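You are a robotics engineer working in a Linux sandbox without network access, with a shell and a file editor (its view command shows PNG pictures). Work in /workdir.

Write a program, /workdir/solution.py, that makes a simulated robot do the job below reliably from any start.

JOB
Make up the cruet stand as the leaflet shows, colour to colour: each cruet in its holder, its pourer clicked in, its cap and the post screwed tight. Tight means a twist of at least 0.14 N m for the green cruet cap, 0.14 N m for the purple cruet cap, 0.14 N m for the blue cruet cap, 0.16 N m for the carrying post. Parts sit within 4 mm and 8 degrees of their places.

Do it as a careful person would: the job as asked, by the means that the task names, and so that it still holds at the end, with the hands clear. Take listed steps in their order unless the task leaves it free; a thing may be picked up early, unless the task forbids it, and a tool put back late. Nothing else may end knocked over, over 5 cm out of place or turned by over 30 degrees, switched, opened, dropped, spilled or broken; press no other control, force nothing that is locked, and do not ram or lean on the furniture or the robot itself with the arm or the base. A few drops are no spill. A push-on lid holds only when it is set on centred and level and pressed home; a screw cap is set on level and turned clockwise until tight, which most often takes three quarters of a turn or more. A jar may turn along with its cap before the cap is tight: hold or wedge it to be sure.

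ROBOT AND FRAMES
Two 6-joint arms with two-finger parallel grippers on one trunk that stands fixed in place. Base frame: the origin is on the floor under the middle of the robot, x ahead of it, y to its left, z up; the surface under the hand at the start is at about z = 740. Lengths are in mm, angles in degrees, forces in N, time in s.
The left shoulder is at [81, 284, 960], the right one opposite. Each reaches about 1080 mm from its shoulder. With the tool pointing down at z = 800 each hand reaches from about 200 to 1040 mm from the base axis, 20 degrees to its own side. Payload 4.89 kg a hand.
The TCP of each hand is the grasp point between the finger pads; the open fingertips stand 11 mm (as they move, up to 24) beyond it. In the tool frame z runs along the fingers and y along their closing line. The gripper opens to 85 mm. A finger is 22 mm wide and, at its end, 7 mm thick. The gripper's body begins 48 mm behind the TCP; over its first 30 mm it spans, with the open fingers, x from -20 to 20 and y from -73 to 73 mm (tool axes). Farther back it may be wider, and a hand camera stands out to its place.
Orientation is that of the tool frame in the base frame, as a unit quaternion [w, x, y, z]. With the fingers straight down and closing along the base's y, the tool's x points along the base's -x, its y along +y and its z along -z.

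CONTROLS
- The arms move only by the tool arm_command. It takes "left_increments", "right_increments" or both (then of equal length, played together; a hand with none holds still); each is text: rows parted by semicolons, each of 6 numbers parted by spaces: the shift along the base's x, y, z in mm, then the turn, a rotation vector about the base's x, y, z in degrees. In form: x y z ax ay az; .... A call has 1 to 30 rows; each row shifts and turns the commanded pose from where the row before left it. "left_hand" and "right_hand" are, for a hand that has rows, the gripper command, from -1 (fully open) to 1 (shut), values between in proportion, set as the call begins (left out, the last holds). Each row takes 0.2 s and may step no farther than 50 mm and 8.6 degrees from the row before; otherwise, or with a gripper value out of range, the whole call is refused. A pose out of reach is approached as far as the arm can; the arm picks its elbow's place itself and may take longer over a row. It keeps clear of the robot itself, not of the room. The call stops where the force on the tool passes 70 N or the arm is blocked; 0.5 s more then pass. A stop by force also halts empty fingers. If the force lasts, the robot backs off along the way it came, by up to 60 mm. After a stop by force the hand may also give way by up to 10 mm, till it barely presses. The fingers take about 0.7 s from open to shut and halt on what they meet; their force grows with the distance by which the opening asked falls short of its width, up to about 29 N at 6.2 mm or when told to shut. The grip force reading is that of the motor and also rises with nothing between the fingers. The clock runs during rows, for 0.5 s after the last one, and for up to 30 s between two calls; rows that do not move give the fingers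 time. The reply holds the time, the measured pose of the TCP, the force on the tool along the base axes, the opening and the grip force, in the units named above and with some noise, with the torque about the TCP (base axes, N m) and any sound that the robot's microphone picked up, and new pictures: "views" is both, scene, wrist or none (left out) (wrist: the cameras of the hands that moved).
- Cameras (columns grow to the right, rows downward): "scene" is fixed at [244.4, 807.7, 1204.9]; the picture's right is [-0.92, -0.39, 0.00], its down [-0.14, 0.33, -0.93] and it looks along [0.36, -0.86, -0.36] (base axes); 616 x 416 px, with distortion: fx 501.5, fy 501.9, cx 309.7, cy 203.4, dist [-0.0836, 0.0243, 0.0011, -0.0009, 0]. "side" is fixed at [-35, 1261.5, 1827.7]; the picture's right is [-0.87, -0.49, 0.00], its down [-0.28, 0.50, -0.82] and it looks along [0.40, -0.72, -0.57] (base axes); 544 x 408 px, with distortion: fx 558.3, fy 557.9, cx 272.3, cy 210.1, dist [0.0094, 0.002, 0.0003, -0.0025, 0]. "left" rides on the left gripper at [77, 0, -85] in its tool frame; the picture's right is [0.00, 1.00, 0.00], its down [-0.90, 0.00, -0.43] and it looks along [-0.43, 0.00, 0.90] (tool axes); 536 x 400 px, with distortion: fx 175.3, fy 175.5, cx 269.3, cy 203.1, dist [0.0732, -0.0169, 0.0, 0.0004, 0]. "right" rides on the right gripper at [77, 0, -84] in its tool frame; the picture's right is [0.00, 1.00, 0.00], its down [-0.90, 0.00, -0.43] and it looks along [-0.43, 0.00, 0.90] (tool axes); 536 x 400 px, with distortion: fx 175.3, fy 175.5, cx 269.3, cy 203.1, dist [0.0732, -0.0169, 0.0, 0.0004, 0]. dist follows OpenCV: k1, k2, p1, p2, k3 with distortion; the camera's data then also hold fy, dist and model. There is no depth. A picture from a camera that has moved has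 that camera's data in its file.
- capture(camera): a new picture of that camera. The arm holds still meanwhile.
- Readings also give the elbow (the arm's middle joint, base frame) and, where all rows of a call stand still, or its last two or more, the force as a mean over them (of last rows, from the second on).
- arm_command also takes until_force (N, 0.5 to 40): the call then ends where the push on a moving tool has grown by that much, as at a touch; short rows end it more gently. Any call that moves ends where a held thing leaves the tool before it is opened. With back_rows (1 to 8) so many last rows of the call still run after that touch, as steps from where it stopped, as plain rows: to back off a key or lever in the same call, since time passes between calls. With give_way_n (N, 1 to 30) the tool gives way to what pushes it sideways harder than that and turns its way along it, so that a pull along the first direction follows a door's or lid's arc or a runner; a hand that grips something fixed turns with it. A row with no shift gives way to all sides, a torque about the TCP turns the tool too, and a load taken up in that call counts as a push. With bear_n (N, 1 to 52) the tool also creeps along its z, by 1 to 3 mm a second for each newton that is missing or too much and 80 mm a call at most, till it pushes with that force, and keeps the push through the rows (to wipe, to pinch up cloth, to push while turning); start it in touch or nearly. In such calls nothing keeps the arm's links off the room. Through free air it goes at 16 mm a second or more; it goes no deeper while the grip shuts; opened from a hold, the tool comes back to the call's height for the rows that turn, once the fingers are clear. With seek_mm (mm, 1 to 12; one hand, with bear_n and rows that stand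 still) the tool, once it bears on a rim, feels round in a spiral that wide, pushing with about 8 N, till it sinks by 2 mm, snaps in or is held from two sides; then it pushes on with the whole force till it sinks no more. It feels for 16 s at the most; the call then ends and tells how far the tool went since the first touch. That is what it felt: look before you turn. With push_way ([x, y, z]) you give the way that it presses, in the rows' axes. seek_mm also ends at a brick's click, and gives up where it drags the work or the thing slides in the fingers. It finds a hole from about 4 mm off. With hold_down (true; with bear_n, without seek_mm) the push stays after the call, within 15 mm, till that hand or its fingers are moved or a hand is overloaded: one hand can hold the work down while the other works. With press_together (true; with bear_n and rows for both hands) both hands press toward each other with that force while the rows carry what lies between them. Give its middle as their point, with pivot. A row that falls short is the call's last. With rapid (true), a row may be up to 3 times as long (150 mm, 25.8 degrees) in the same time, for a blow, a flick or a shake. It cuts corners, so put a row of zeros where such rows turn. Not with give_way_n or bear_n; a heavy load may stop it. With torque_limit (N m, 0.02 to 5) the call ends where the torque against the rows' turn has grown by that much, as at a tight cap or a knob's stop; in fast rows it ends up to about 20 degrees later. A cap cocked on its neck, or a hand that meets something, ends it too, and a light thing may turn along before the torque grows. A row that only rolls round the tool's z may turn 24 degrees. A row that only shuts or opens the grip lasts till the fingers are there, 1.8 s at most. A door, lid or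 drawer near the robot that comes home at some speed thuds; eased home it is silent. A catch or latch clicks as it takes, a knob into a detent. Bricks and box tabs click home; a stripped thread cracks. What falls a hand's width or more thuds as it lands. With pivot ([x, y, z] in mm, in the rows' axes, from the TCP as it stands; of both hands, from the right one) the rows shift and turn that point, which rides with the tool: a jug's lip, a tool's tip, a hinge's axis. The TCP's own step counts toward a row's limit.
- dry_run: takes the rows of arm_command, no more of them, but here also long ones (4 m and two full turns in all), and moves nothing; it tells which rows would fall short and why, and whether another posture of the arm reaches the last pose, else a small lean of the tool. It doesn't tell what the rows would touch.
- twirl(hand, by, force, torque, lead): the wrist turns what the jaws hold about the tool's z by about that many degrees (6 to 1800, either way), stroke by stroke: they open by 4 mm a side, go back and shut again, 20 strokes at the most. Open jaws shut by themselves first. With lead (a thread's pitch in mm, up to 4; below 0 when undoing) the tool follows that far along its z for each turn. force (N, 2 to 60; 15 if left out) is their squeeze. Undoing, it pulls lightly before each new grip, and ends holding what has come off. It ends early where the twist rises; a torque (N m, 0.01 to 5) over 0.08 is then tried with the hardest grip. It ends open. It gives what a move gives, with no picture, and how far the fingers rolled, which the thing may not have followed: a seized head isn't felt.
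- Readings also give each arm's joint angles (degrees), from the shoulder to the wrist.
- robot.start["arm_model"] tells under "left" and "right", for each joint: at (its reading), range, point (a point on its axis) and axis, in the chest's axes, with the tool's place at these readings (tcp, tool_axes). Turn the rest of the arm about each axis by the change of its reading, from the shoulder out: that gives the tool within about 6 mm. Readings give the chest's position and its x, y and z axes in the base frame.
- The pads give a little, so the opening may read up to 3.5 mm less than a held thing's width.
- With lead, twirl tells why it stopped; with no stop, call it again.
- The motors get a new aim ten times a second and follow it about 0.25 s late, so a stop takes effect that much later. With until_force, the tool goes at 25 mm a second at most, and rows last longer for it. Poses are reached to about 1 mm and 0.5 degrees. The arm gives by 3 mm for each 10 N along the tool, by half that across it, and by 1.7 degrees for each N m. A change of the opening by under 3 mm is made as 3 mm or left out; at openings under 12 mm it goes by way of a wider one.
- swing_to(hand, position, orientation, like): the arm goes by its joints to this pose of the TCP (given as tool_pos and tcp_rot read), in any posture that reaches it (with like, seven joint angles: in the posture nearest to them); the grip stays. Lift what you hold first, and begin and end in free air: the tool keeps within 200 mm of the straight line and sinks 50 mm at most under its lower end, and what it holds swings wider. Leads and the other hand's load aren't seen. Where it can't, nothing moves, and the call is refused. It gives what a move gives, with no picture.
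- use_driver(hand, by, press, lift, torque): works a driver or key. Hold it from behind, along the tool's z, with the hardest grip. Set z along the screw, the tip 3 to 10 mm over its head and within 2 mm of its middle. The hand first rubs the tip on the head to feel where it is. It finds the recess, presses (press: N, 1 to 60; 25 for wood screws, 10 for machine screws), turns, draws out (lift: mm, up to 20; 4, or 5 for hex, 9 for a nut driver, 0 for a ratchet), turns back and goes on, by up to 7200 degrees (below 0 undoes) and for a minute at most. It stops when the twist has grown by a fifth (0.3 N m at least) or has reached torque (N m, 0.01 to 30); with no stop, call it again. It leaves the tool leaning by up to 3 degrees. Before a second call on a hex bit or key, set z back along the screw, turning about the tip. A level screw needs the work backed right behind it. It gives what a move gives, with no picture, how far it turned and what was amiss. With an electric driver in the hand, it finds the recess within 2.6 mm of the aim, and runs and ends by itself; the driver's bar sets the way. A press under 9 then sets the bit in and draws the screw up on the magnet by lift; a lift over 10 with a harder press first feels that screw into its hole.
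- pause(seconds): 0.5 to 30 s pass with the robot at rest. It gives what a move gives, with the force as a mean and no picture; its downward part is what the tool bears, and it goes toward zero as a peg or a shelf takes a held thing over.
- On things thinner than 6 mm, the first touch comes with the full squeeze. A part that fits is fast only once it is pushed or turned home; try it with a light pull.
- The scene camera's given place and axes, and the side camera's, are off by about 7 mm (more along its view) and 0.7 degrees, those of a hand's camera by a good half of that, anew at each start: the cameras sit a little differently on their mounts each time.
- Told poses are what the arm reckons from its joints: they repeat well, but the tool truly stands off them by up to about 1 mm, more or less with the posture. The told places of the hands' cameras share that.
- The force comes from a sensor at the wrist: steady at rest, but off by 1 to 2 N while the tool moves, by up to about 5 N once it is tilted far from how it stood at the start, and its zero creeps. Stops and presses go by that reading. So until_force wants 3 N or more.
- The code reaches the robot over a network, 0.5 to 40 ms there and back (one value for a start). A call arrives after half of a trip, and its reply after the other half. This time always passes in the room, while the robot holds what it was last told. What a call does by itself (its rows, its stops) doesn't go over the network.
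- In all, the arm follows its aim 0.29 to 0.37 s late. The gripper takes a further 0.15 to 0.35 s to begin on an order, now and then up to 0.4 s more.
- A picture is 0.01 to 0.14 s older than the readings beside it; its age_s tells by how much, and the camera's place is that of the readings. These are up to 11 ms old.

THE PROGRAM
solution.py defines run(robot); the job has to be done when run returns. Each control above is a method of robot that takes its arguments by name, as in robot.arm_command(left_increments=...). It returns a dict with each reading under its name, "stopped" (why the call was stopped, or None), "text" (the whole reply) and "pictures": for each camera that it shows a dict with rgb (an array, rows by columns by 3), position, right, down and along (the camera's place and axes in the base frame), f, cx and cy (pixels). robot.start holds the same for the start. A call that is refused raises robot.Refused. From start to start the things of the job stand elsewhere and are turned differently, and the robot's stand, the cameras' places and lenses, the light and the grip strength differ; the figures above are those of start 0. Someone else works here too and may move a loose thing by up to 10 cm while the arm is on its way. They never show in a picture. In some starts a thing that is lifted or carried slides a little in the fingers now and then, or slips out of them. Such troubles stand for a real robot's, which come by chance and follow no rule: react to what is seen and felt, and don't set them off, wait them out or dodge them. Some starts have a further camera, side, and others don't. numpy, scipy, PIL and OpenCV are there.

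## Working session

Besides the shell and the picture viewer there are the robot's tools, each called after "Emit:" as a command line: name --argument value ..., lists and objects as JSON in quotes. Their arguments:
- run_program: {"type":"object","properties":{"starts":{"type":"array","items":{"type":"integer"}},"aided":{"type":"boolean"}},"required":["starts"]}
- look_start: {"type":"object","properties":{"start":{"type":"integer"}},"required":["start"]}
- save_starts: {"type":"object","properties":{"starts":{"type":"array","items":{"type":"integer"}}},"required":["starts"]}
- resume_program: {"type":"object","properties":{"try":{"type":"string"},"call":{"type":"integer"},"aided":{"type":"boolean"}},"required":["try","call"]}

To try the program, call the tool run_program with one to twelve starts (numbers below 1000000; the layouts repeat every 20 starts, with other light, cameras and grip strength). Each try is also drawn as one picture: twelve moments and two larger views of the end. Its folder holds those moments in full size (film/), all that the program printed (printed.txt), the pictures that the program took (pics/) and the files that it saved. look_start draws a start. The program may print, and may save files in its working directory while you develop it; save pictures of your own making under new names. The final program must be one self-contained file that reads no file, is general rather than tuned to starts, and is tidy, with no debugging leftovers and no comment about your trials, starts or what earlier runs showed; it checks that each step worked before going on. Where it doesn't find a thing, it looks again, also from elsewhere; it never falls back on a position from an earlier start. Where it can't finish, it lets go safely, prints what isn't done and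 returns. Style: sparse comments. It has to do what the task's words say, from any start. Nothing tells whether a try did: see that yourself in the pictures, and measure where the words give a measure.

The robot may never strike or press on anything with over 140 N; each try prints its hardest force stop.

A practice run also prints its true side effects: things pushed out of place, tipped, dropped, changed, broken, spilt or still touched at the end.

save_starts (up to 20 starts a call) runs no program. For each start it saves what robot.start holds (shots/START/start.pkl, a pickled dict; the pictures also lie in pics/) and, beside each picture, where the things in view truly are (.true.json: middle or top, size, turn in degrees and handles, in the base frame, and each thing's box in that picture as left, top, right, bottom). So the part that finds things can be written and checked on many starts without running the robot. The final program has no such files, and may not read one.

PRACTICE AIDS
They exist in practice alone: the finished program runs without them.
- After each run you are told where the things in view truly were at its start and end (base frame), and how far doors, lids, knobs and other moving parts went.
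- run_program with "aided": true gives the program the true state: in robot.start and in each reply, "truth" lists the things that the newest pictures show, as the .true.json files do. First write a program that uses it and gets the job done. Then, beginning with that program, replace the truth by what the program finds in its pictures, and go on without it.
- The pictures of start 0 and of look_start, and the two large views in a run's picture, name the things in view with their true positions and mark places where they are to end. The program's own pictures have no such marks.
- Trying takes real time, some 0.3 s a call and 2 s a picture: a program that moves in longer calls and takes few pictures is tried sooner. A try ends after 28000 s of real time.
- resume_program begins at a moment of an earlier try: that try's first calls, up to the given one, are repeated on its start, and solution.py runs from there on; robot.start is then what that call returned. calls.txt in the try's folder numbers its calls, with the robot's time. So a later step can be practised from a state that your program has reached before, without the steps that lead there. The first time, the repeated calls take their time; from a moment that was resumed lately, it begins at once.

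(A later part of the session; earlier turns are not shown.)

```bash
cd /workdir && sed -n 360,720p p2.py; cat dbg.py; cat off2.py; cat t20.py
```

```text
            if (self.refine(self.stand, shots, (3, 3, 0, 0, 0, 2))
                    or self.spot(self.stand, Template(shots, self.stand.pos, (150, 150), 3), 0.35)):
                self.stand_seen_by = arm
                return
        raise Trouble("the stand can't be made out")

    def calibrate(self):
        """Find everything, and learn on the stand how each hand's camera really sits."""
        shots = self.survey([self.stand, *self.cruets, self.post])
        self.find(self.stand)
        for arm, other in (self.arms[::-1], self.arms):
            self.park(other)
            for _ in range(3):
                views = []
                for out, height, yaw, tilt in ((0, 250, 0, 0), (20, 150, 75, 0), (20, 150, -75, 0), (-70, 140, 0, 25)):
                    self.travel(arm, self.stand.pos + turn(yaw) @ [out, 0, height], yaw, tilt, 85)
                    views.append(arm.look())
                arm.camera.error, guess = np.zeros(6), copy(self.stand)
                fit([guess], views, [], (10, 10, 3, 0, 0, 5), (8, 5, 3, 2, 2), camera=arm.camera)
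                if all(fit([copy(guess)], [view], [], np.zeros(6), (2,)) > 0.4 for view in views):
                    self.relocate(self.stand, guess)
                    self.stand_seen_by = arm
                    shots += [views[0], views[3]]
                    break
                arm.camera.error = np.zeros(6)
                self.measure_stand(arm)
            else:
                raise Trouble(f"the {arm.side} camera could not be calibrated")
        self.survey([*self.parts, *self.trays], shots=shots)

    # ------------------------------------------------------------ taking and putting down

    def grasps(self, part, slant=0):
        """Ways to take a part: TCP, yaw, tilt, the width between the pads, and how much it is liked."""
        shape, waist = part.shape, part.at(part.waist)
        if part.lean < 45:
            yaws = bearing(part.rot[:, 0]) + np.arange(0, 360, 90) if shape.period else np.arange(-90, 91, 15)
            return [(part.at(part.grip), yaw, 0, shape.width, -abs(yaw) / 40) for yaw in wrap(yaws) if abs(yaw) < 135]
        grasps, bite = [], min(shape.width / 2 - (7 if slant else 3.5), 10)
        for skew in [180] if slant else range(0, 360, 15 if shape.stubby else 180):
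            yaw = wrap(bearing(part.rot[:, 2]) + skew)
            sideways, across, along = attitude(yaw, slant).T
            extent = (part.world(shape.cloud) - waist) @ across if skew % 180 else np.array([-1, 1]) * shape.width / 2
            width = np.ptp(extent)
            pos = waist + (extent.min() + width / 2) * across + (bite - fingertip(width)) * along
            liking = -abs(yaw) / 60 - 2 * bool(skew % 180) - 3 * bool(skew % 90)
            grasps += [(pos + slide * sideways, yaw, slant, width, liking - abs(slide) / 4)
                       for slide in ([0] if slant else [0, -4, 4, -7, 7]) if abs(yaw) < 135]
        return grasps

    def clearest(self, part, grasps):
        """The grasp, and the spare opening, that leave the closing fingers most room."""
        cloud = self.obstacles(part)
        cloud = cloud[np.linalg.norm(cloud - part.middle, axis=1) < 260]

        def merit(choice):
            (pos, yaw, tilt, width, liking), spare = choice
            boxes = hand_boxes(width + spare)
            boxes[0][[0, 1, 4, 5], 1] = -width / 2
            room = gap((cloud - pos) @ attitude(yaw, tilt), boxes)
            return 2 * min(room, 4) + min(room, 9) / 3 + liking + spare / 4
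        return max(((grasp, spare) for grasp in grasps for spare in (8, 13, 20)), key=merit)

    def take(self, arm, part, shots, grasps):
        (pos, yaw, tilt, width, _), spare = self.clearest(part, grasps)
        along = attitude(yaw, tilt)[:, 2]
        above = pos + along * (part.top + 40 - pos[2]) / along[2]
        self.travel(arm, above, yaw, tilt, width + spare)
        if not self.stayed(part, [arm.look()]):
            raise Trouble(f"the {part.name} is no longer where it was")
        arm.lower(above)
        if arm.feel(pos, 4, 5):
            if length(arm.pos - pos) > 5:
                raise Trouble(f"the fingers met something at the {part.name}")
            arm.shift(arm.pos + 1.5 * UP)
        shot = arm.look()
        if not self.stayed(part, [shot]):
            raise Trouble(f"the {part.name} is no longer where it was")
        self.refine(part, shots + [shot], (1, 1, 1, 0, 0, 0))
        arm.grip(0)
        if not part.shape.width - 3.5 < arm.opening < width + 3.5:
            arm.grip(width + spare)
            raise Trouble(f"the fingers did not close on the {part.name}")
        across = arm.rot[:, 1]
        part.pos = part.pos - across * ((part.middle - arm.pos) @ across)
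        arm.hold(part)
        arm.load_rot = attitude(yaw, tilt).T @ part.rot
        arm.load_bias = np.zeros(3)
        arm.load_bias = self.sight_load(arm, arm.look(), (1, 1, 2, 0, 0, 0), (3, 2))[1]

    def sight_load(self, arm, shot, give, reaches):
        """How well the load fits the picture, and its shift in the tool frame and its attitude there."""
        part, shot = arm.load, copy(shot)
        guess, shot.load = copy(part), []
        guess.pos = part.pos + arm.rot @ arm.load_bias
        quality = fit([guess], [shot], [], give, reaches, axes=arm.rot)
        return quality, (guess.at(part.waist) - part.at(part.waist)) @ arm.rot - arm.load_bias, guess.rot

    def check_load(self, arm, shot):
        """See whether the load has slid or swung in the fingers, and allow for that."""
        part = arm.load
        slide = np.r_[np.abs(arm.rot[2]).round(1) * 5, 0, 0, 0]
        sights = [self.sight_load(arm, shot, give, reaches) for give, reaches in
                  ((slide, (3, 2)), (slide, (8, 5, 3, 2)), ((3, 0, 5, 0, 6, 0), (8, 5, 3, 2)))]
        quality, shift, rot = sights[np.argmax([sight[0] - 0.12 * rank for rank, sight in enumerate(sights)])]
        if quality > 0.4:
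            sag = np.minimum(arm.rot @ shift, [np.inf, np.inf, 0])
            part.pos, part.rot = part.at(part.waist) + sag - part.waist * rot[:, 2], rot
            arm.hold(part)

    def setting(self, arm, place, yaws):
        """The hand's pose that stands its load on the place, at the best of the yaws."""
        tilt, cloud = bearing(-arm.load_rot[[2, 0], 2]), self.obstacles()
        if abs(tilt) > self.MOST_TILT:
            raise Trouble(f"the {arm.load.name} hangs askew")

        def pose(yaw):
            return place - attitude(yaw, tilt) @ arm.load_pos, yaw, tilt

        def merit(yaw):
            hand = np.array(hand_boxes(arm.opening + 14)) @ attitude(yaw, tilt).T + pose(yaw)[0]
            return min(gap(cloud, hand), 12) - abs(yaw) / 30 - abs(yaw - arm.yaw) / 60
        return pose(max((yaw for yaw in yaws if abs(yaw) <= 135), key=merit))

    def free_spot(self, arm):
        """A place on the table before the stand with room for a leaning hand on either side."""
        cloud = self.obstacles()
        wish = np.array([max(self.stand.pos[0] - 210, 410), -150 * arm.inward, self.stand.pos[2]])
        spots = [wish + [x, y, 0] for x in (0, -30, -60, 30) for y in (0, 40, -40, 90, 140) if wish[0] + x > 395]
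        room = block((-45, 45), (-130, 130), (-5, 200))
        return max(spots, key=lambda spot: min(gap(cloud, room + spot), 25) - length(spot - wish) / 10)

    def set_down(self, arm, pos, yaw, tilt):
        """Lower the load to the table with the TCP at pos, let go and draw back."""
        part = arm.load
        self.travel(arm, pos, yaw, tilt)
        if not arm.feel(pos + 8 * UP, 6, 10) and not arm.feel(pos - 30 * UP, 3, 2):
            raise Trouble(f"the {part.name} met no table")
        arm.grip(arm.opening + 16)
        part.pos = part.pos + (TABLE - part.bottom) * UP
        arm.shift(arm.pos - 45 * arm.rot[:, 2], 12)

    def put_aside(self, arm, swivel=0):
        """Put the load on a free spot as it hangs, but turned by swivel."""
        part, rot = arm.load, attitude(arm.yaw + swivel, arm.tilt)
        points = (part.shape.cloud @ arm.load_rot.T + arm.load_pos) @ rot.T
        waist = rot @ (arm.load_pos + arm.load_rot[:, 2] * part.waist)
        self.set_down(arm, self.free_spot(arm) - [*waist[:2], points[:, 2].min()], arm.yaw + swivel, arm.tilt)

    def stand_up(self, arm, part, shots):
        """One step toward standing a fallen part up: lay it out on a free spot, or from there swing it upright."""
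        yaw = 90 * arm.inward
        askew = wrap(yaw + 180 - bearing(part.rot[:, 2]))
        pos, part.pos = part.pos, None
        spot, part.pos = self.free_spot(arm), pos
        if abs(askew) > 30 or length((part.at(part.waist) - spot)[:2]) > 45:
            def winding(grasp):
                return min(abs(wrap(grasp[1] + askew)), 180)
            self.take(arm, part, shots, [(*grasp[:4], grasp[4] - 6 * (winding(grasp) > 135)) for grasp in self.grasps(part)])
            self.put_aside(arm, np.clip(wrap(arm.yaw + askew), -135, 135) - arm.yaw)
        else:
            self.take(arm, part, shots, self.grasps(part, 40))
            arm.shift(arm.aim + (part.waist + 25) * UP, 15)
            self.check_load(arm, arm.look())
            self.set_down(arm, *self.setting(arm, spot, [yaw]))

    def free_hands(self):
        """Draw back from whatever the hands were at, and put down what they hold."""
        for arm in self.arms:
            for _ in range(3):
                try:
                    if arm.pos[2] < TABLE + 240:
                        arm.follow([(arm.aim - 25 * arm.rot[:, 2] + 5 * UP, arm.yaw, arm.tilt)], 8)
                    if arm.load:
                        self.put_aside(arm)
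                    break
                except Trouble as trouble:
                    report(trouble)
            else:
                raise Trouble(f"the {arm.side} hand could not be freed")

    # ------------------------------------------------------------ fitting

    def aim(self, arm, part):
        """Bring the part over its seat, measure both, and return the hand's pose with the part resting on it."""
        def target():
            holder = bearing(part.base.rot[:, 0]) + part.yaw
            yaws = wrap(holder + np.arange(0, 360, 90)) if part.shape.period else [arm.yaw, *range(-90, 91, 30)]
            return self.setting(arm, part.place + part.proud * UP, yaws)

        for attempt in range(4):
            if attempt > 1 or self.stand_seen_by is not arm:
                self.measure_stand(arm)
            pos, yaw, tilt = target()
            self.travel(arm, pos, yaw, tilt)
            shot = arm.look()
            self.check_load(arm, shot)
            better = target()
            if not self.stayed(self.stand, [shot], 3):
                self.stand_seen_by = None
            elif length(better[0] - pos) < 6 and np.hypot(better[1] - yaw, better[2] - tilt) < 4:
                return better
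        raise Trouble(f"the {part.name} could not be brought over its seat")

    def insert(self, arm, part):
        """Lower the part into its seat; if it lands on the rim, feel round for the way in."""
        for radius, count in ((0, 1), (2.2, 6), (4.4, 8)):
            pos, yaw, tilt = self.aim(arm, part)
            for angle in np.linspace(0, 360, count, endpoint=False):
                goal = pos + turn(angle) @ [radius, 0, 0]
                arm.move([(np.r_[goal[:2], arm.aim[2]], yaw, tilt)], 5)
                drift = (arm.pos - arm.aim) * [1, 1, 0]
                if not arm.feel(goal - drift - 16 * UP, 11):
                    raise Trouble(f"the {part.name} met no seat")
                if arm.pos[2] - goal[2] < part.depth / 2:
                    return
                arm.shift(arm.pos + 8 * UP, 8)
        raise Trouble(f"the {part.name} does not go in")

    def click(self, arm, part):
        """Press a pourer home, with the fingers shut on its spout and their tips on its collar."""
        collar = np.r_[part.pos[:2], part.place[2] + part.proud + 17.5 + fingertip(14)]
        if arm.load:
            arm.grip(40)
        self.travel(arm, collar, arm.yaw, 0, 14)
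        unloaded = arm.force[2]
        if not arm.feel(collar - 8 * UP, 4) or abs(arm.pos[2] - collar[2]) > 5:
            raise Trouble(f"the {part.name} is not in the neck")
        touch, part.fast = arm.pos, True
        arm.grip(0)
        for _ in range(15):
            clicked = "snap" in arm.sounds or arm.force[2] - unloaded > 50
            if clicked or not arm.follow([(arm.aim - 3 * UP, arm.yaw, 0)]):
                break
        arm.follow([(touch, arm.yaw, 0)], 10)
        arm.grip(30)
        if not clicked:
            raise Trouble(f"the {part.name} did not click")

    def screw(self, arm, part):
        """Turn a cap or the post down until it is tight, then measure its twist."""
        home, free = part.place + (part.grip + part.proud) * UP, part.shape.width + 16
        if not arm.load:
            self.travel(arm, part.at(part.grip), opening=free)
            arm.lower(part.at(part.grip))
        elif abs(arm.tilt) > 2 or length(arm.pos - home) > 3:
            arm.grip(free)
            arm.move([(home, arm.yaw, 0)], 8)
        arm.load, part.fast, thread = None, True, 360 * part.proud / part.pitch
        for _ in range(int(thread / 360) + 4):
            rolled, stiff = arm.twirl(by=360, force=15, torque=self.TORQUE, lead=part.pitch)
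            part.turned += rolled
            if stiff and part.turned < thread / 3:
                arm.twirl(by=-part.turned - 180, force=30, lead=-part.pitch)
                arm.grip(free)
                part.turned = 0
                raise Trouble(f"the {part.name} jammed on its thread")
            if stiff and self.twist(arm, free) > self.TORQUE - 0.03:
                return
        part.fast = stiff
        raise Trouble(f"the {part.name} did not come tight")

    def twist(self, arm, opening):
        """The twist, in N m, that the thing between the fingers stands."""
        arm.grip(0)
        arm.wait()
        rest, twist = arm.moment[2], 0
        for _ in range(30):
            arm.follow([(arm.aim, arm.yaw - 0.5, 0)])
            twist = arm.moment[2] - rest
            if twist > self.TORQUE - 0.03:
                break
        arm.grip(opening)
        return twist

    def confirm(self, arm, part):
        """See that the part sits on its seat."""
        part.pos, part.rot = part.place, part.base.rot @ turn(part.yaw)
        shots = self.peer(arm, part)
        seen = self.refine(part, shots, (2, 2, 3, 0, 0, 3 * bool(part.shape.period)))
        if not seen or length(part.pos - part.place) > 4:
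            self.measure_stand(arm)
            raise Trouble(f"the {part.name} is not seen on its seat")
        part.pos[2] = part.place[2]

    def advance(self, part):
        """Take the next step with a part; True once it is mounted."""
        arm, shots = self.locate(part)
        if part.lean > 45:
            self.stand_up(arm, part, shots)
            return False
        arm.sounds = ""
        if not part.seated:
            self.take(arm, part, shots, self.grasps(part))
            part.fast, part.turned = False, 0
            self.insert(arm, part)
        if part.pitch:
            self.screw(arm, part)
        elif part.proud:
            self.click(arm, part)
        elif arm.load:
            arm.grip(part.shape.width + 15)
        self.confirm(arm, part)
        return True

    def mount(self, part):
        for _ in range(12):
            try:
                if self.advance(part):
                    self.mounted.append(part)
                    return
            except Trouble as trouble:
                report(trouble)
                self.free_hands()

    def assemble(self):
        self.calibrate()
        for cruet in sorted(self.cruets, key=lambda part: self.arms[0].ceiling(part.place, attitude(0))):
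            self.mount(cruet)
        for part in [*sorted(self.pourers, key=lambda part: part.lean), *self.caps, self.post]:
            if part.base in (self.stand, *self.mounted):
                self.mount(part)


def report(trouble):
    print(f"Trouble: {trouble}.")


def run(robot):
    job = Job(robot)
    try:
        job.assemble()
    except (Trouble, robot.Refused) as trouble:
        print(f"Giving up: {trouble}")
    for arm in job.arms:
        try:
            if arm.load:
                job.put_aside(arm)
            job.park(arm)
        except (Trouble, robot.Refused) as trouble:
            print(trouble)
    missing = [part.name for part in job.parts if part not in job.mounted]
    print("Not done: " + ", ".join(missing) if missing else "The cruet stand is made up.")


# ======== development hooks
import pickle as _pk, time as _tm, traceback as _tb, os as _os
np.set_printoptions(precision=1, suppress=True, linewidth=200)
_T = {}; _N = [0]; _S = dict(t=0, job=None, save=SAVE if 'SAVE' in globals() else False)
_NAMES = {'blue cruet': 'vinegar cruet', 'green cruet': 'light soy cruet', 'purple cruet': 'dark soy cruet', 'stand': 'cruet stand', 'post': 'carrying post'}
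def _tn(n): return _NAMES.get(n, n.replace(' cap', ' cruet cap'))
_LOG = open('log.txt', 'w'); _CALLS = open('calls.pkl', 'wb')
def _p(*a):
    print('%6.1f' % _S['t'], *a, file=_LOG, flush=True)
def _err(t):
    r = _T.get(_tn(t.name))
    if r is None or t.pos is None: return '?'
    return '%s tilt %d/%d' % (t.middle - r['centre'], t.lean, r['tilt'])
class _Rob:
    def __init__(s, r): s._r = r; s.start = r.start; s.Refused = r.Refused; s.n = 0
    def __getattr__(s, k):
        f = getattr(s._r, k)
        def g(**a):
            rep = f(**a); s.n += 1; _S['t'] = rep.get('time_s', _S['t']); _S['n'] = s.n
            for t in rep.get('truth') or []:
                o = _T.get(t['name']); held = [_tn(x.load.name) for x in _S['job'].arms if x.load]
                if o and t['name'] not in held and (length(np.subtract(o['centre'], t['centre'])) > 4 or abs(o['tilt'] - t['tilt']) > 3): _p('   TRUTH', t['name'], o['centre'], '->', t['centre'], t['tilt'])
                _T[t['name']] = t
            for l in rep['text'].splitlines():
                if l.startswith('heard'): _p('   ', l)
            if rep.get('stopped') and 'as much as was asked' not in rep['stopped']: _p('    stopped:', rep['stopped'][:150])
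            if k != 'capture': _pk.dump((s.n, k, a, {x: y for x, y in rep.items() if x not in ('pictures', 'truth', 'text')}, {x.side: (x.aim, x.yaw, x.tilt) for x in _S['job'].arms}), _CALLS); _CALLS.flush()
            if k == 'capture': _S['pic'] = dict(rep['pictures'][a['camera']], truth=rep.get('truth'))
            return rep
        return g
def _wrap(cls, name, after=None, before=None):
    f = getattr(cls, name)
    def g(self, *a, **k):
        if before: before(self, *a, **k)
        r = f(self, *a, **k)
        if after: after(r, self, *a, **k)
        return r
    setattr(cls, name, g)
def _look(shot, arm):
    _N[0] += 1; shot.n = _N[0]
    if _S['save']:
        d = _S['pic']; d['hand'] = (arm.pos, arm.rot, float(arm.opening)); d['cam'] = (arm.camera.white, arm.camera.error); d['side'] = arm.side
        d['world'] = {t.name: (t.pos, t.rot) for t in [_S['job'].stand, *_S['job'].parts, *_S['job'].trays]}; d['load'] = arm.load and arm.load.name
        d['rgb'] = cv2.imencode('.png', d['rgb'])[1]; _pk.dump(d, open('s%03d.pkl' % _N[0], 'wb'))
_wrap(Arm, 'look', _look)
_fit0, _search0 = fit, search
def fit(things, shots, others, give, *a, **k):
    m0, r0 = things[0].middle, things[0].rot; q = _fit0(things, shots, others, give, *a, **k)
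    if not _S.get('in'):
        ax = k.get('axes', np.eye(3))
        _p('      fit%s' % ('-held' if 'axes' in k else ''), things[0].name, [s.n for s in shots], 'q %.2f' % q, 'moved', (things[0].middle - m0) @ ax, 'rot', Rotation.from_matrix(things[0].rot @ r0.T).as_rotvec(degrees=True) @ ax, 'err', _err(things[0]))
    return q
def search(thing, template, others):
    _S['in'] = 1; t0 = _tm.process_time(); r = _search0(thing, template, others); _S['in'] = 0
    alt = [x for x in r if length(x[1].middle - r[0][1].middle) > 8 or x[1].rot[:, 2] @ r[0][1].rot[:, 2] < 0.9]
    _p('    search', thing.name, [s.n for s in template.shots], 'q %.2f alt %.2f' % (r[0][0], alt[0][0] if alt else 0) if r else 'none', 'err', _err(r[0][1]) if r else '', 'cpu %.1f' % (_tm.process_time() - t0))
    return r
_wrap(Job, 'mount', before=lambda j, p: _p('MOUNT', p.name, 'call', _S.get('n')))
_wrap(Job, 'take', lambda r, j, a, p, *_: _p('  took', p.name, a.side, 'yaw %.0f tilt %.0f w %.1f' % (a.yaw, a.tilt, a.opening), 'load', a.load_pos, 'call', _S['n']))
def report(t): _p('TROUBLE', t, 'call', _S['n']); print(t)
_wrap(Job, 'twist', lambda r, j, a, p: _p('  twist %.2f' % r, a.pos))
_wrap(Job, 'aim', lambda r, j, a, p: _p('  aim', r[0], 'yaw %.0f tilt %.0f' % r[1:], 'load err', _err(p), 'base err', _err(p.base)))
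_wrap(Job, 'click', lambda r, j, a, p: _p('  clicked at %.0f N' % _S.pop('fmax', 0)), lambda *a: _S.pop('fmax', 0))
_wrap(Arm, 'feel', lambda r, a, pos, f, *_: (r or f < 8) and _p('  feel', r, 'at', a.pos, 'from goal', a.pos - pos, 'F', a.force))
_wrap(Arm, 'twirl', lambda r, a, **k: _p('  twirl', a.pos, 'yaw %.0f' % a.yaw, r))
_wrap(Arm, 'read', lambda r, a, rep: _S.update(fmax=max(_S.get('fmax', 0), length(a.force))))
_wrap(Arm, 'follow', lambda r, a, poses, *x, **k: r and length(a.pos - a.aim) > 2.5 and length(a.force) < 6 and _p('    off', a.pos - a.aim, 'at', a.pos))
_wrap(Job, '__init__', lambda r, j, rob: _S.update(job=j))
_run0 = run
def run(robot):
    try: _run0(_Rob(robot))
    finally: _p('END cpu %.0f' % _tm.process_time())
from off import *
from copy import copy
def sshot(run,n):
    d=pickle.load(open(f'runs/{run}/s{n:03d}.pkl','rb')); d['rgb']=cv2.imdecode(d['rgb'],1)
    cam=Camera.__new__(Camera); cam.white,cam.error=d['cam']
    p,R,w=d['hand']; W=world(d)
    s=Shot(d,cam,[b@np.array(R).T+p for b in hand_boxes(w)[:-1]],W[d['load']] if d['load'] else None); s.d=d; s.n=n; s.T={t['name']:t for t in d.get('truth') or []}; return s
_TH=things()
def world(d):
    W={k:copy(v) for k,v in _TH.items()}
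    for k,(p,r) in d['world'].items(): W[k].pos,W[k].rot=p,r
    return W
from off2 import *
def true_thing(W,name,T):
    t=copy(W[name]); r=T[tname(name)]
    t.rot=turn(r['yaw']+180)@spin([0,r['tilt'],0]) if r['tilt']>5 else turn(r['yaw']+90)
    t.pos=np.array(r['centre'])-t.rot[:,2]*t.shape.height/2
    return t
if __name__=='__main__':
    rows=[]
    for run,ns in (('015_start142',(2,3,9,12,26)),('015_start149',(2,4,9,12,14)),('014_start121',(2,4,9,13,14))):
        for n in ns:
            s=sshot(run,n)
            if 'vinegar cruet' not in s.T: rows.append(np.zeros((10,10,3),np.uint8)); continue
            t=true_thing(world(s.d),'blue cruet',s.T); c=s.project(t.middle[None])[0].astype(int)
            x0,y0=max(c[0]-35,0),max(c[1]-35,0); sl=np.s_[y0:y0+70,x0:x0+70]
            im=np.clip(s.image[sl][...,::-1]*170,0,255).astype(np.uint8)
            ti=(np.dstack([s.tint('blue')[sl],s.tint('white')[sl]*.5,s.tint('amber')[sl]])*255).astype(np.uint8)
            rows.append(cv2.resize(np.vstack([im[::-1,::-1],ti[::-1,::-1]]),None,fx=3,fy=3,interpolation=cv2.INTER_NEAREST))
    tile(rows,8,'v/a.png')
```

```bash
cd /workdir && cat off.py; cat ds.py inj.py x.py; ls runs | tr '\n' ' '; du -sh runs; df -h . | tail -1
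```

```text
import pickle,glob,time,importlib,sys,numpy as np,cv2
from p1 import *
np.set_printoptions(precision=2,suppress=True,linewidth=190)
NAMES={'blue cruet':'vinegar cruet','green cruet':'light soy cruet','purple cruet':'dark soy cruet','stand':'cruet stand','post':'carrying post'}
def tname(n): return NAMES.get(n,n.replace(' cap',' cruet cap'))
def shot(f,cam):
    d=pickle.load(open(f,'rb')); p,R,w=d['hand']; s=Shot(d,cam,[b@np.array(R).T+p for b in hand_boxes(w)[:-1]]); s.d=d; s.name=f.split('/')[-1][:-4]; s.T={t['name']:t for t in d.get('truth') or []}; return s
def loadrun(D):
    cams={h:Camera(pickle.load(open(D+h+'_over.pkl','rb'))['rgb']) for h in 'lr'}
    S={}
    for f in sorted(glob.glob(D+'[lr]_*.pkl')): s=shot(f,cams[f.split('/')[-1][0]]); S[s.name]=s
    T={}
    for s in S.values(): T.update(s.T)
    return cams,S,T
def things():
    o=[Thing('stand',stand_shape())]
    o+=[Thing(c+' cruet',cruet_shape(c)) for c in CONTENTS]+[Thing('post',post_shape())]+[Thing(c+' cap',cap_shape(c)) for c in CONTENTS]+[Thing(c+' pourer',pourer_shape(c)) for c in CONTENTS]+[Thing('orange tray',tray_shape('orange',14)),Thing('cream tray',tray_shape('cream',24))]
    return {t.name:t for t in o}
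def err(t,T):
    r=T.get(tname(t.name))
    if r is None or t.pos is None: return np.full(4,np.nan)
    if t.lean>45: a=wrap(bearing(-t.rot[:,2])-r['yaw'])
    else: a=wrap(bearing(t.rot[:,0])-r['yaw']-90,t.shape.period) if t.shape.period else 0
    if abs(t.lean-r['tilt'])>30: a=999
    return np.r_[t.middle-r['centre'],a]
def draw(shot,ts,others=(),sc=4,pad=15,crop=True):
    M,n=match(ts,[shot],others,2); pts=np.vstack([shot.project(t.world(np.vstack([p for _,ps,_ in t.shape.skins for p in ps]))) for t in ts])
    x0,y0=np.clip(pts.min(0).astype(int)-pad,0,380); x1,y1=np.maximum(pts.max(0).astype(int)+pad,[x0+10,y0+10])
    if not crop: x0=y0=0;x1=y1=999
    im=cv2.resize(np.clip(shot.image[y0:y1,x0:x1,::-1]*170,0,255).astype(np.uint8),None,fx=sc,fy=sc,interpolation=cv2.INTER_CUBIC)
    P=lambda p:tuple(np.round((p-[x0,y0]+.5)*sc-.5).astype(int))
    for t in ts:
        for _,ps,way in t.shape.skins:
            ps=[t.world(p) for p in ps]; s=shot.pose()[0]-ps[0].mean(0)
            if way is not None and s@t.rot@way<.3*length(s): continue
            for p in shot.project(shot.outline(ps)[0]): cv2.circle(im,P(p),0,(0,0,255),-1)
    for _,p,nn,tg in M:
        px=shot.project(p)
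        for a,b,c in zip(px,nn,tg): cv2.circle(im,P(a),0,(0,255,255),-1); cv2.circle(im,P(a+b*(c-a@b)),0,(255,255,255),-1)
    return np.ascontiguousarray(im[::-1,::-1])
def tile(ims,cols,out):
    H=max(i.shape[0] for i in ims); W=max(i.shape[1] for i in ims)
    ims=[cv2.copyMakeBorder(i,0,H-i.shape[0],0,W-i.shape[1],0) for i in ims]
    while len(ims)%cols: ims.append(ims[0]*0)
    cv2.imwrite(out,np.vstack([np.hstack(ims[i:i+cols]) for i in range(0,len(ims),cols)]))

def _truth_pose(part):
    r = _T.get(_tn(part.name))
    if r is None: return
    part.rot = turn(r['yaw'] + 180) @ spin([0, r['tilt'], 0]) if r['tilt'] > 5 else turn(r['yaw'] + 90)
    part.pos = np.array(r['centre']) - part.rot[:, 2] * part.shape.height / 2
def _assemble(self):
    rng = _RNG[0]
    self.calibrate()
    order = sorted(self.cruets, key=lambda part: self.arms[0].ceiling(part.place, attitude(0)))
    bad = rng.integers(3)
    good = [c for i, c in enumerate(order) if i != bad]
    for c in good: self.mount(c)
    todo = [self.caps[0], self.pourers[1], self.caps[1], self.pourers[2], self.caps[2], self.post, order[bad]]
    for part in todo:
        try:
            if part is not self.post and part is not order[bad]:
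                base = good[rng.integers(2)]
                part.base = base
                if part.pitch: part.seat = 98.3 * UP
            arm, shots = self.locate(part)
            if part.lean > 45: continue
            self.take(arm, part, shots, self.grasps(part))
            _DROP[part.name] = rng.uniform(0, 0.8)
            self.aim(arm, part)
            self.free_hands(); continue
        except Trouble as t:
            report(t)
        try:
            self.free_hands()
            arm = self.arm_for(part); a = self.peer(arm, part, min(part.shape.width + 24, 70))
            _truth_pose(part)
            if part.pos[2] < 700: _p('SAMPLE', part.name, 'FLOOR'); part.pos = None; continue
            arm = self.arm_for(part); b = self.peer(arm, part, min(part.shape.width + 24, 70))
            _truth_pose(part)
            _p('SAMPLE', part.name, [s.n for s in a + b], _T[_tn(part.name)]['centre'], _T[_tn(part.name)]['yaw'], _T[_tn(part.name)]['tilt'])
        except Trouble as t:
            report(t)
Job.assemble = _assemble
_run1 = run
def run(robot): _seed(robot); _run1(robot)

# ======== drop injection
_RNG = [None]; _DROP = {}
_play0 = Arm.play
def _play(self, rows, opening=None, **o):
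    n = self.load and self.load.name
    if n in _DROP and not o and opening is None and len(rows) > 2:
        share = _DROP[n]
        lateral = np.abs(np.array(rows)[:, :2]).sum() > 40
        if lateral or share < 0.12:
            del _DROP[n]; k = int(share * len(rows)) if lateral else 0
            _p('DROP', n, 'at row', k, 'of', len(rows))
            part = self.load
            if k > 0: _play0(self, rows[:k])
            rest = list(rows[k:k + 3]); w = float(self.opening); self.load = None
            _play0(self, rest, w + 10); self.accept(); self.load = part
            return _play0(self, [np.zeros(6)], 0)
    return _play0(self, rows, opening, **o)
Arm.play = _play
def _seed(robot): _RNG[0] = np.random.default_rng(int(abs(sum(robot.start['left_tool_pos']) * 1000 + sum(robot.start['right_tool_pos']) * 10 + robot.start['pictures']['left']['rgb'].astype(int).sum())))

# ======== drop injection
_RNG = [None]; _DROP = {}
_play0 = Arm.play
def _play(self, rows, opening=None, **o):
    n = self.load and self.load.name
    if n in _DROP and not o and opening is None and len(rows) > 2:
        share = _DROP[n]
        lateral = np.abs(np.array(rows)[:, :2]).sum() > 40
        if lateral or share < 0.12:
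            del _DROP[n]; k = int(share * len(rows)) if lateral else 0
            _p('DROP', n, 'at row', k, 'of', len(rows))
            part = self.load
            if k > 0: _play0(self, rows[:k])
            rest = list(rows[k:k + 3]); w = float(self.opening); self.load = None
            _play0(self, rest, w + 10); self.accept(); self.load = part
            return _play0(self, [np.zeros(6)], 0)
    return _play0(self, rows, opening, **o)
Arm.play = _play
def _seed(robot): _RNG[0] = np.random.default_rng(int(abs(sum(robot.start['left_tool_pos']) * 1000 + sum(robot.start['right_tool_pos']) * 10 + robot.start['pictures']['left']['rgb'].astype(int).sum())))

def _truth_pose(part):
    r = _T.get(_tn(part.name))
    if r is None: return
    part.rot = turn(r['yaw'] + 180) @ spin([0, r['tilt'], 0]) if r['tilt'] > 5 else turn(r['yaw'] + 90)
    part.pos = np.array(r['centre']) - part.rot[:, 2] * part.shape.height / 2
def _assemble(self):
    rng = _RNG[0]
    self.calibrate()
    order = sorted(self.cruets, key=lambda part: self.arms[0].ceiling(part.place, attitude(0)))
    bad = rng.integers(3)
    good = [c for i, c in enumerate(order) if i != bad]
    for c in good: self.mount(c)
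    todo = [self.caps[0], self.pourers[1], self.caps[1], self.pourers[2], self.caps[2], self.post, order[bad]]
    for part in todo:
        try:
            if part is not self.post and part is not order[bad]:
                base = good[rng.integers(2)]
                part.base = base
                if part.pitch: part.seat = 98.3 * UP
            arm, shots = self.locate(part)
            if part.lean > 45: continue
            self.take(arm, part, shots, self.grasps(part))
            _DROP[part.name] = rng.uniform(0, 0.8)
            self.aim(arm, part)
            self.free_hands(); continue
        except Trouble as t:
            report(t)
        try:
            self.free_hands()
            arm = self.arm_for(part); a = self.peer(arm, part, min(part.shape.width + 24, 70))
            _truth_pose(part)
            if part.pos[2] < 700: _p('SAMPLE', part.name, 'FLOOR'); part.pos = None; continue
            arm = self.arm_for(part); b = self.peer(arm, part, min(part.shape.width + 24, 70))
            _truth_pose(part)
            _p('SAMPLE', part.name, [s.n for s in a + b], _T[_tn(part.name)]['centre'], _T[_tn(part.name)]['yaw'], _T[_tn(part.name)]['tilt'])
        except Trouble as t:
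            report(t)
Job.assemble = _assemble
_run1 = run
def run(robot): _seed(robot); _run1(robot)
002_start0 003_start0 004_start0 005_start0 006_start0 007_start0 008_start21 008_start22 008_start23 008_start24 008_start25 008_start26 008_start27 008_start28 009_start41 009_start42 009_start43 009_start44 009_start45 009_start46 009_start47 009_start48 009_start49 009_start50 009_start51 009_start52 010_start60 010_start61 011_start63 011_start64 011_start66 011_start69 011_start73 011_start81 012_start100 012_start102 012_start107 012_start108 012_start110 012_start111 012_start112 012_start114 012_start83 012_start84 012_start85 012_start93 013_start107 014_start115 014_start116 014_start117 014_start118 014_start119 014_start121 014_start123 014_start126 014_start127 014_start128 014_start129 014_start130 015_start140 015_start141 015_start142 015_start144 015_start147 015_start149 015_start152 015_start153 015_start156 015_start158 3.8G	runs
/dev/vda        252G  5.2G   76G   7% /
```

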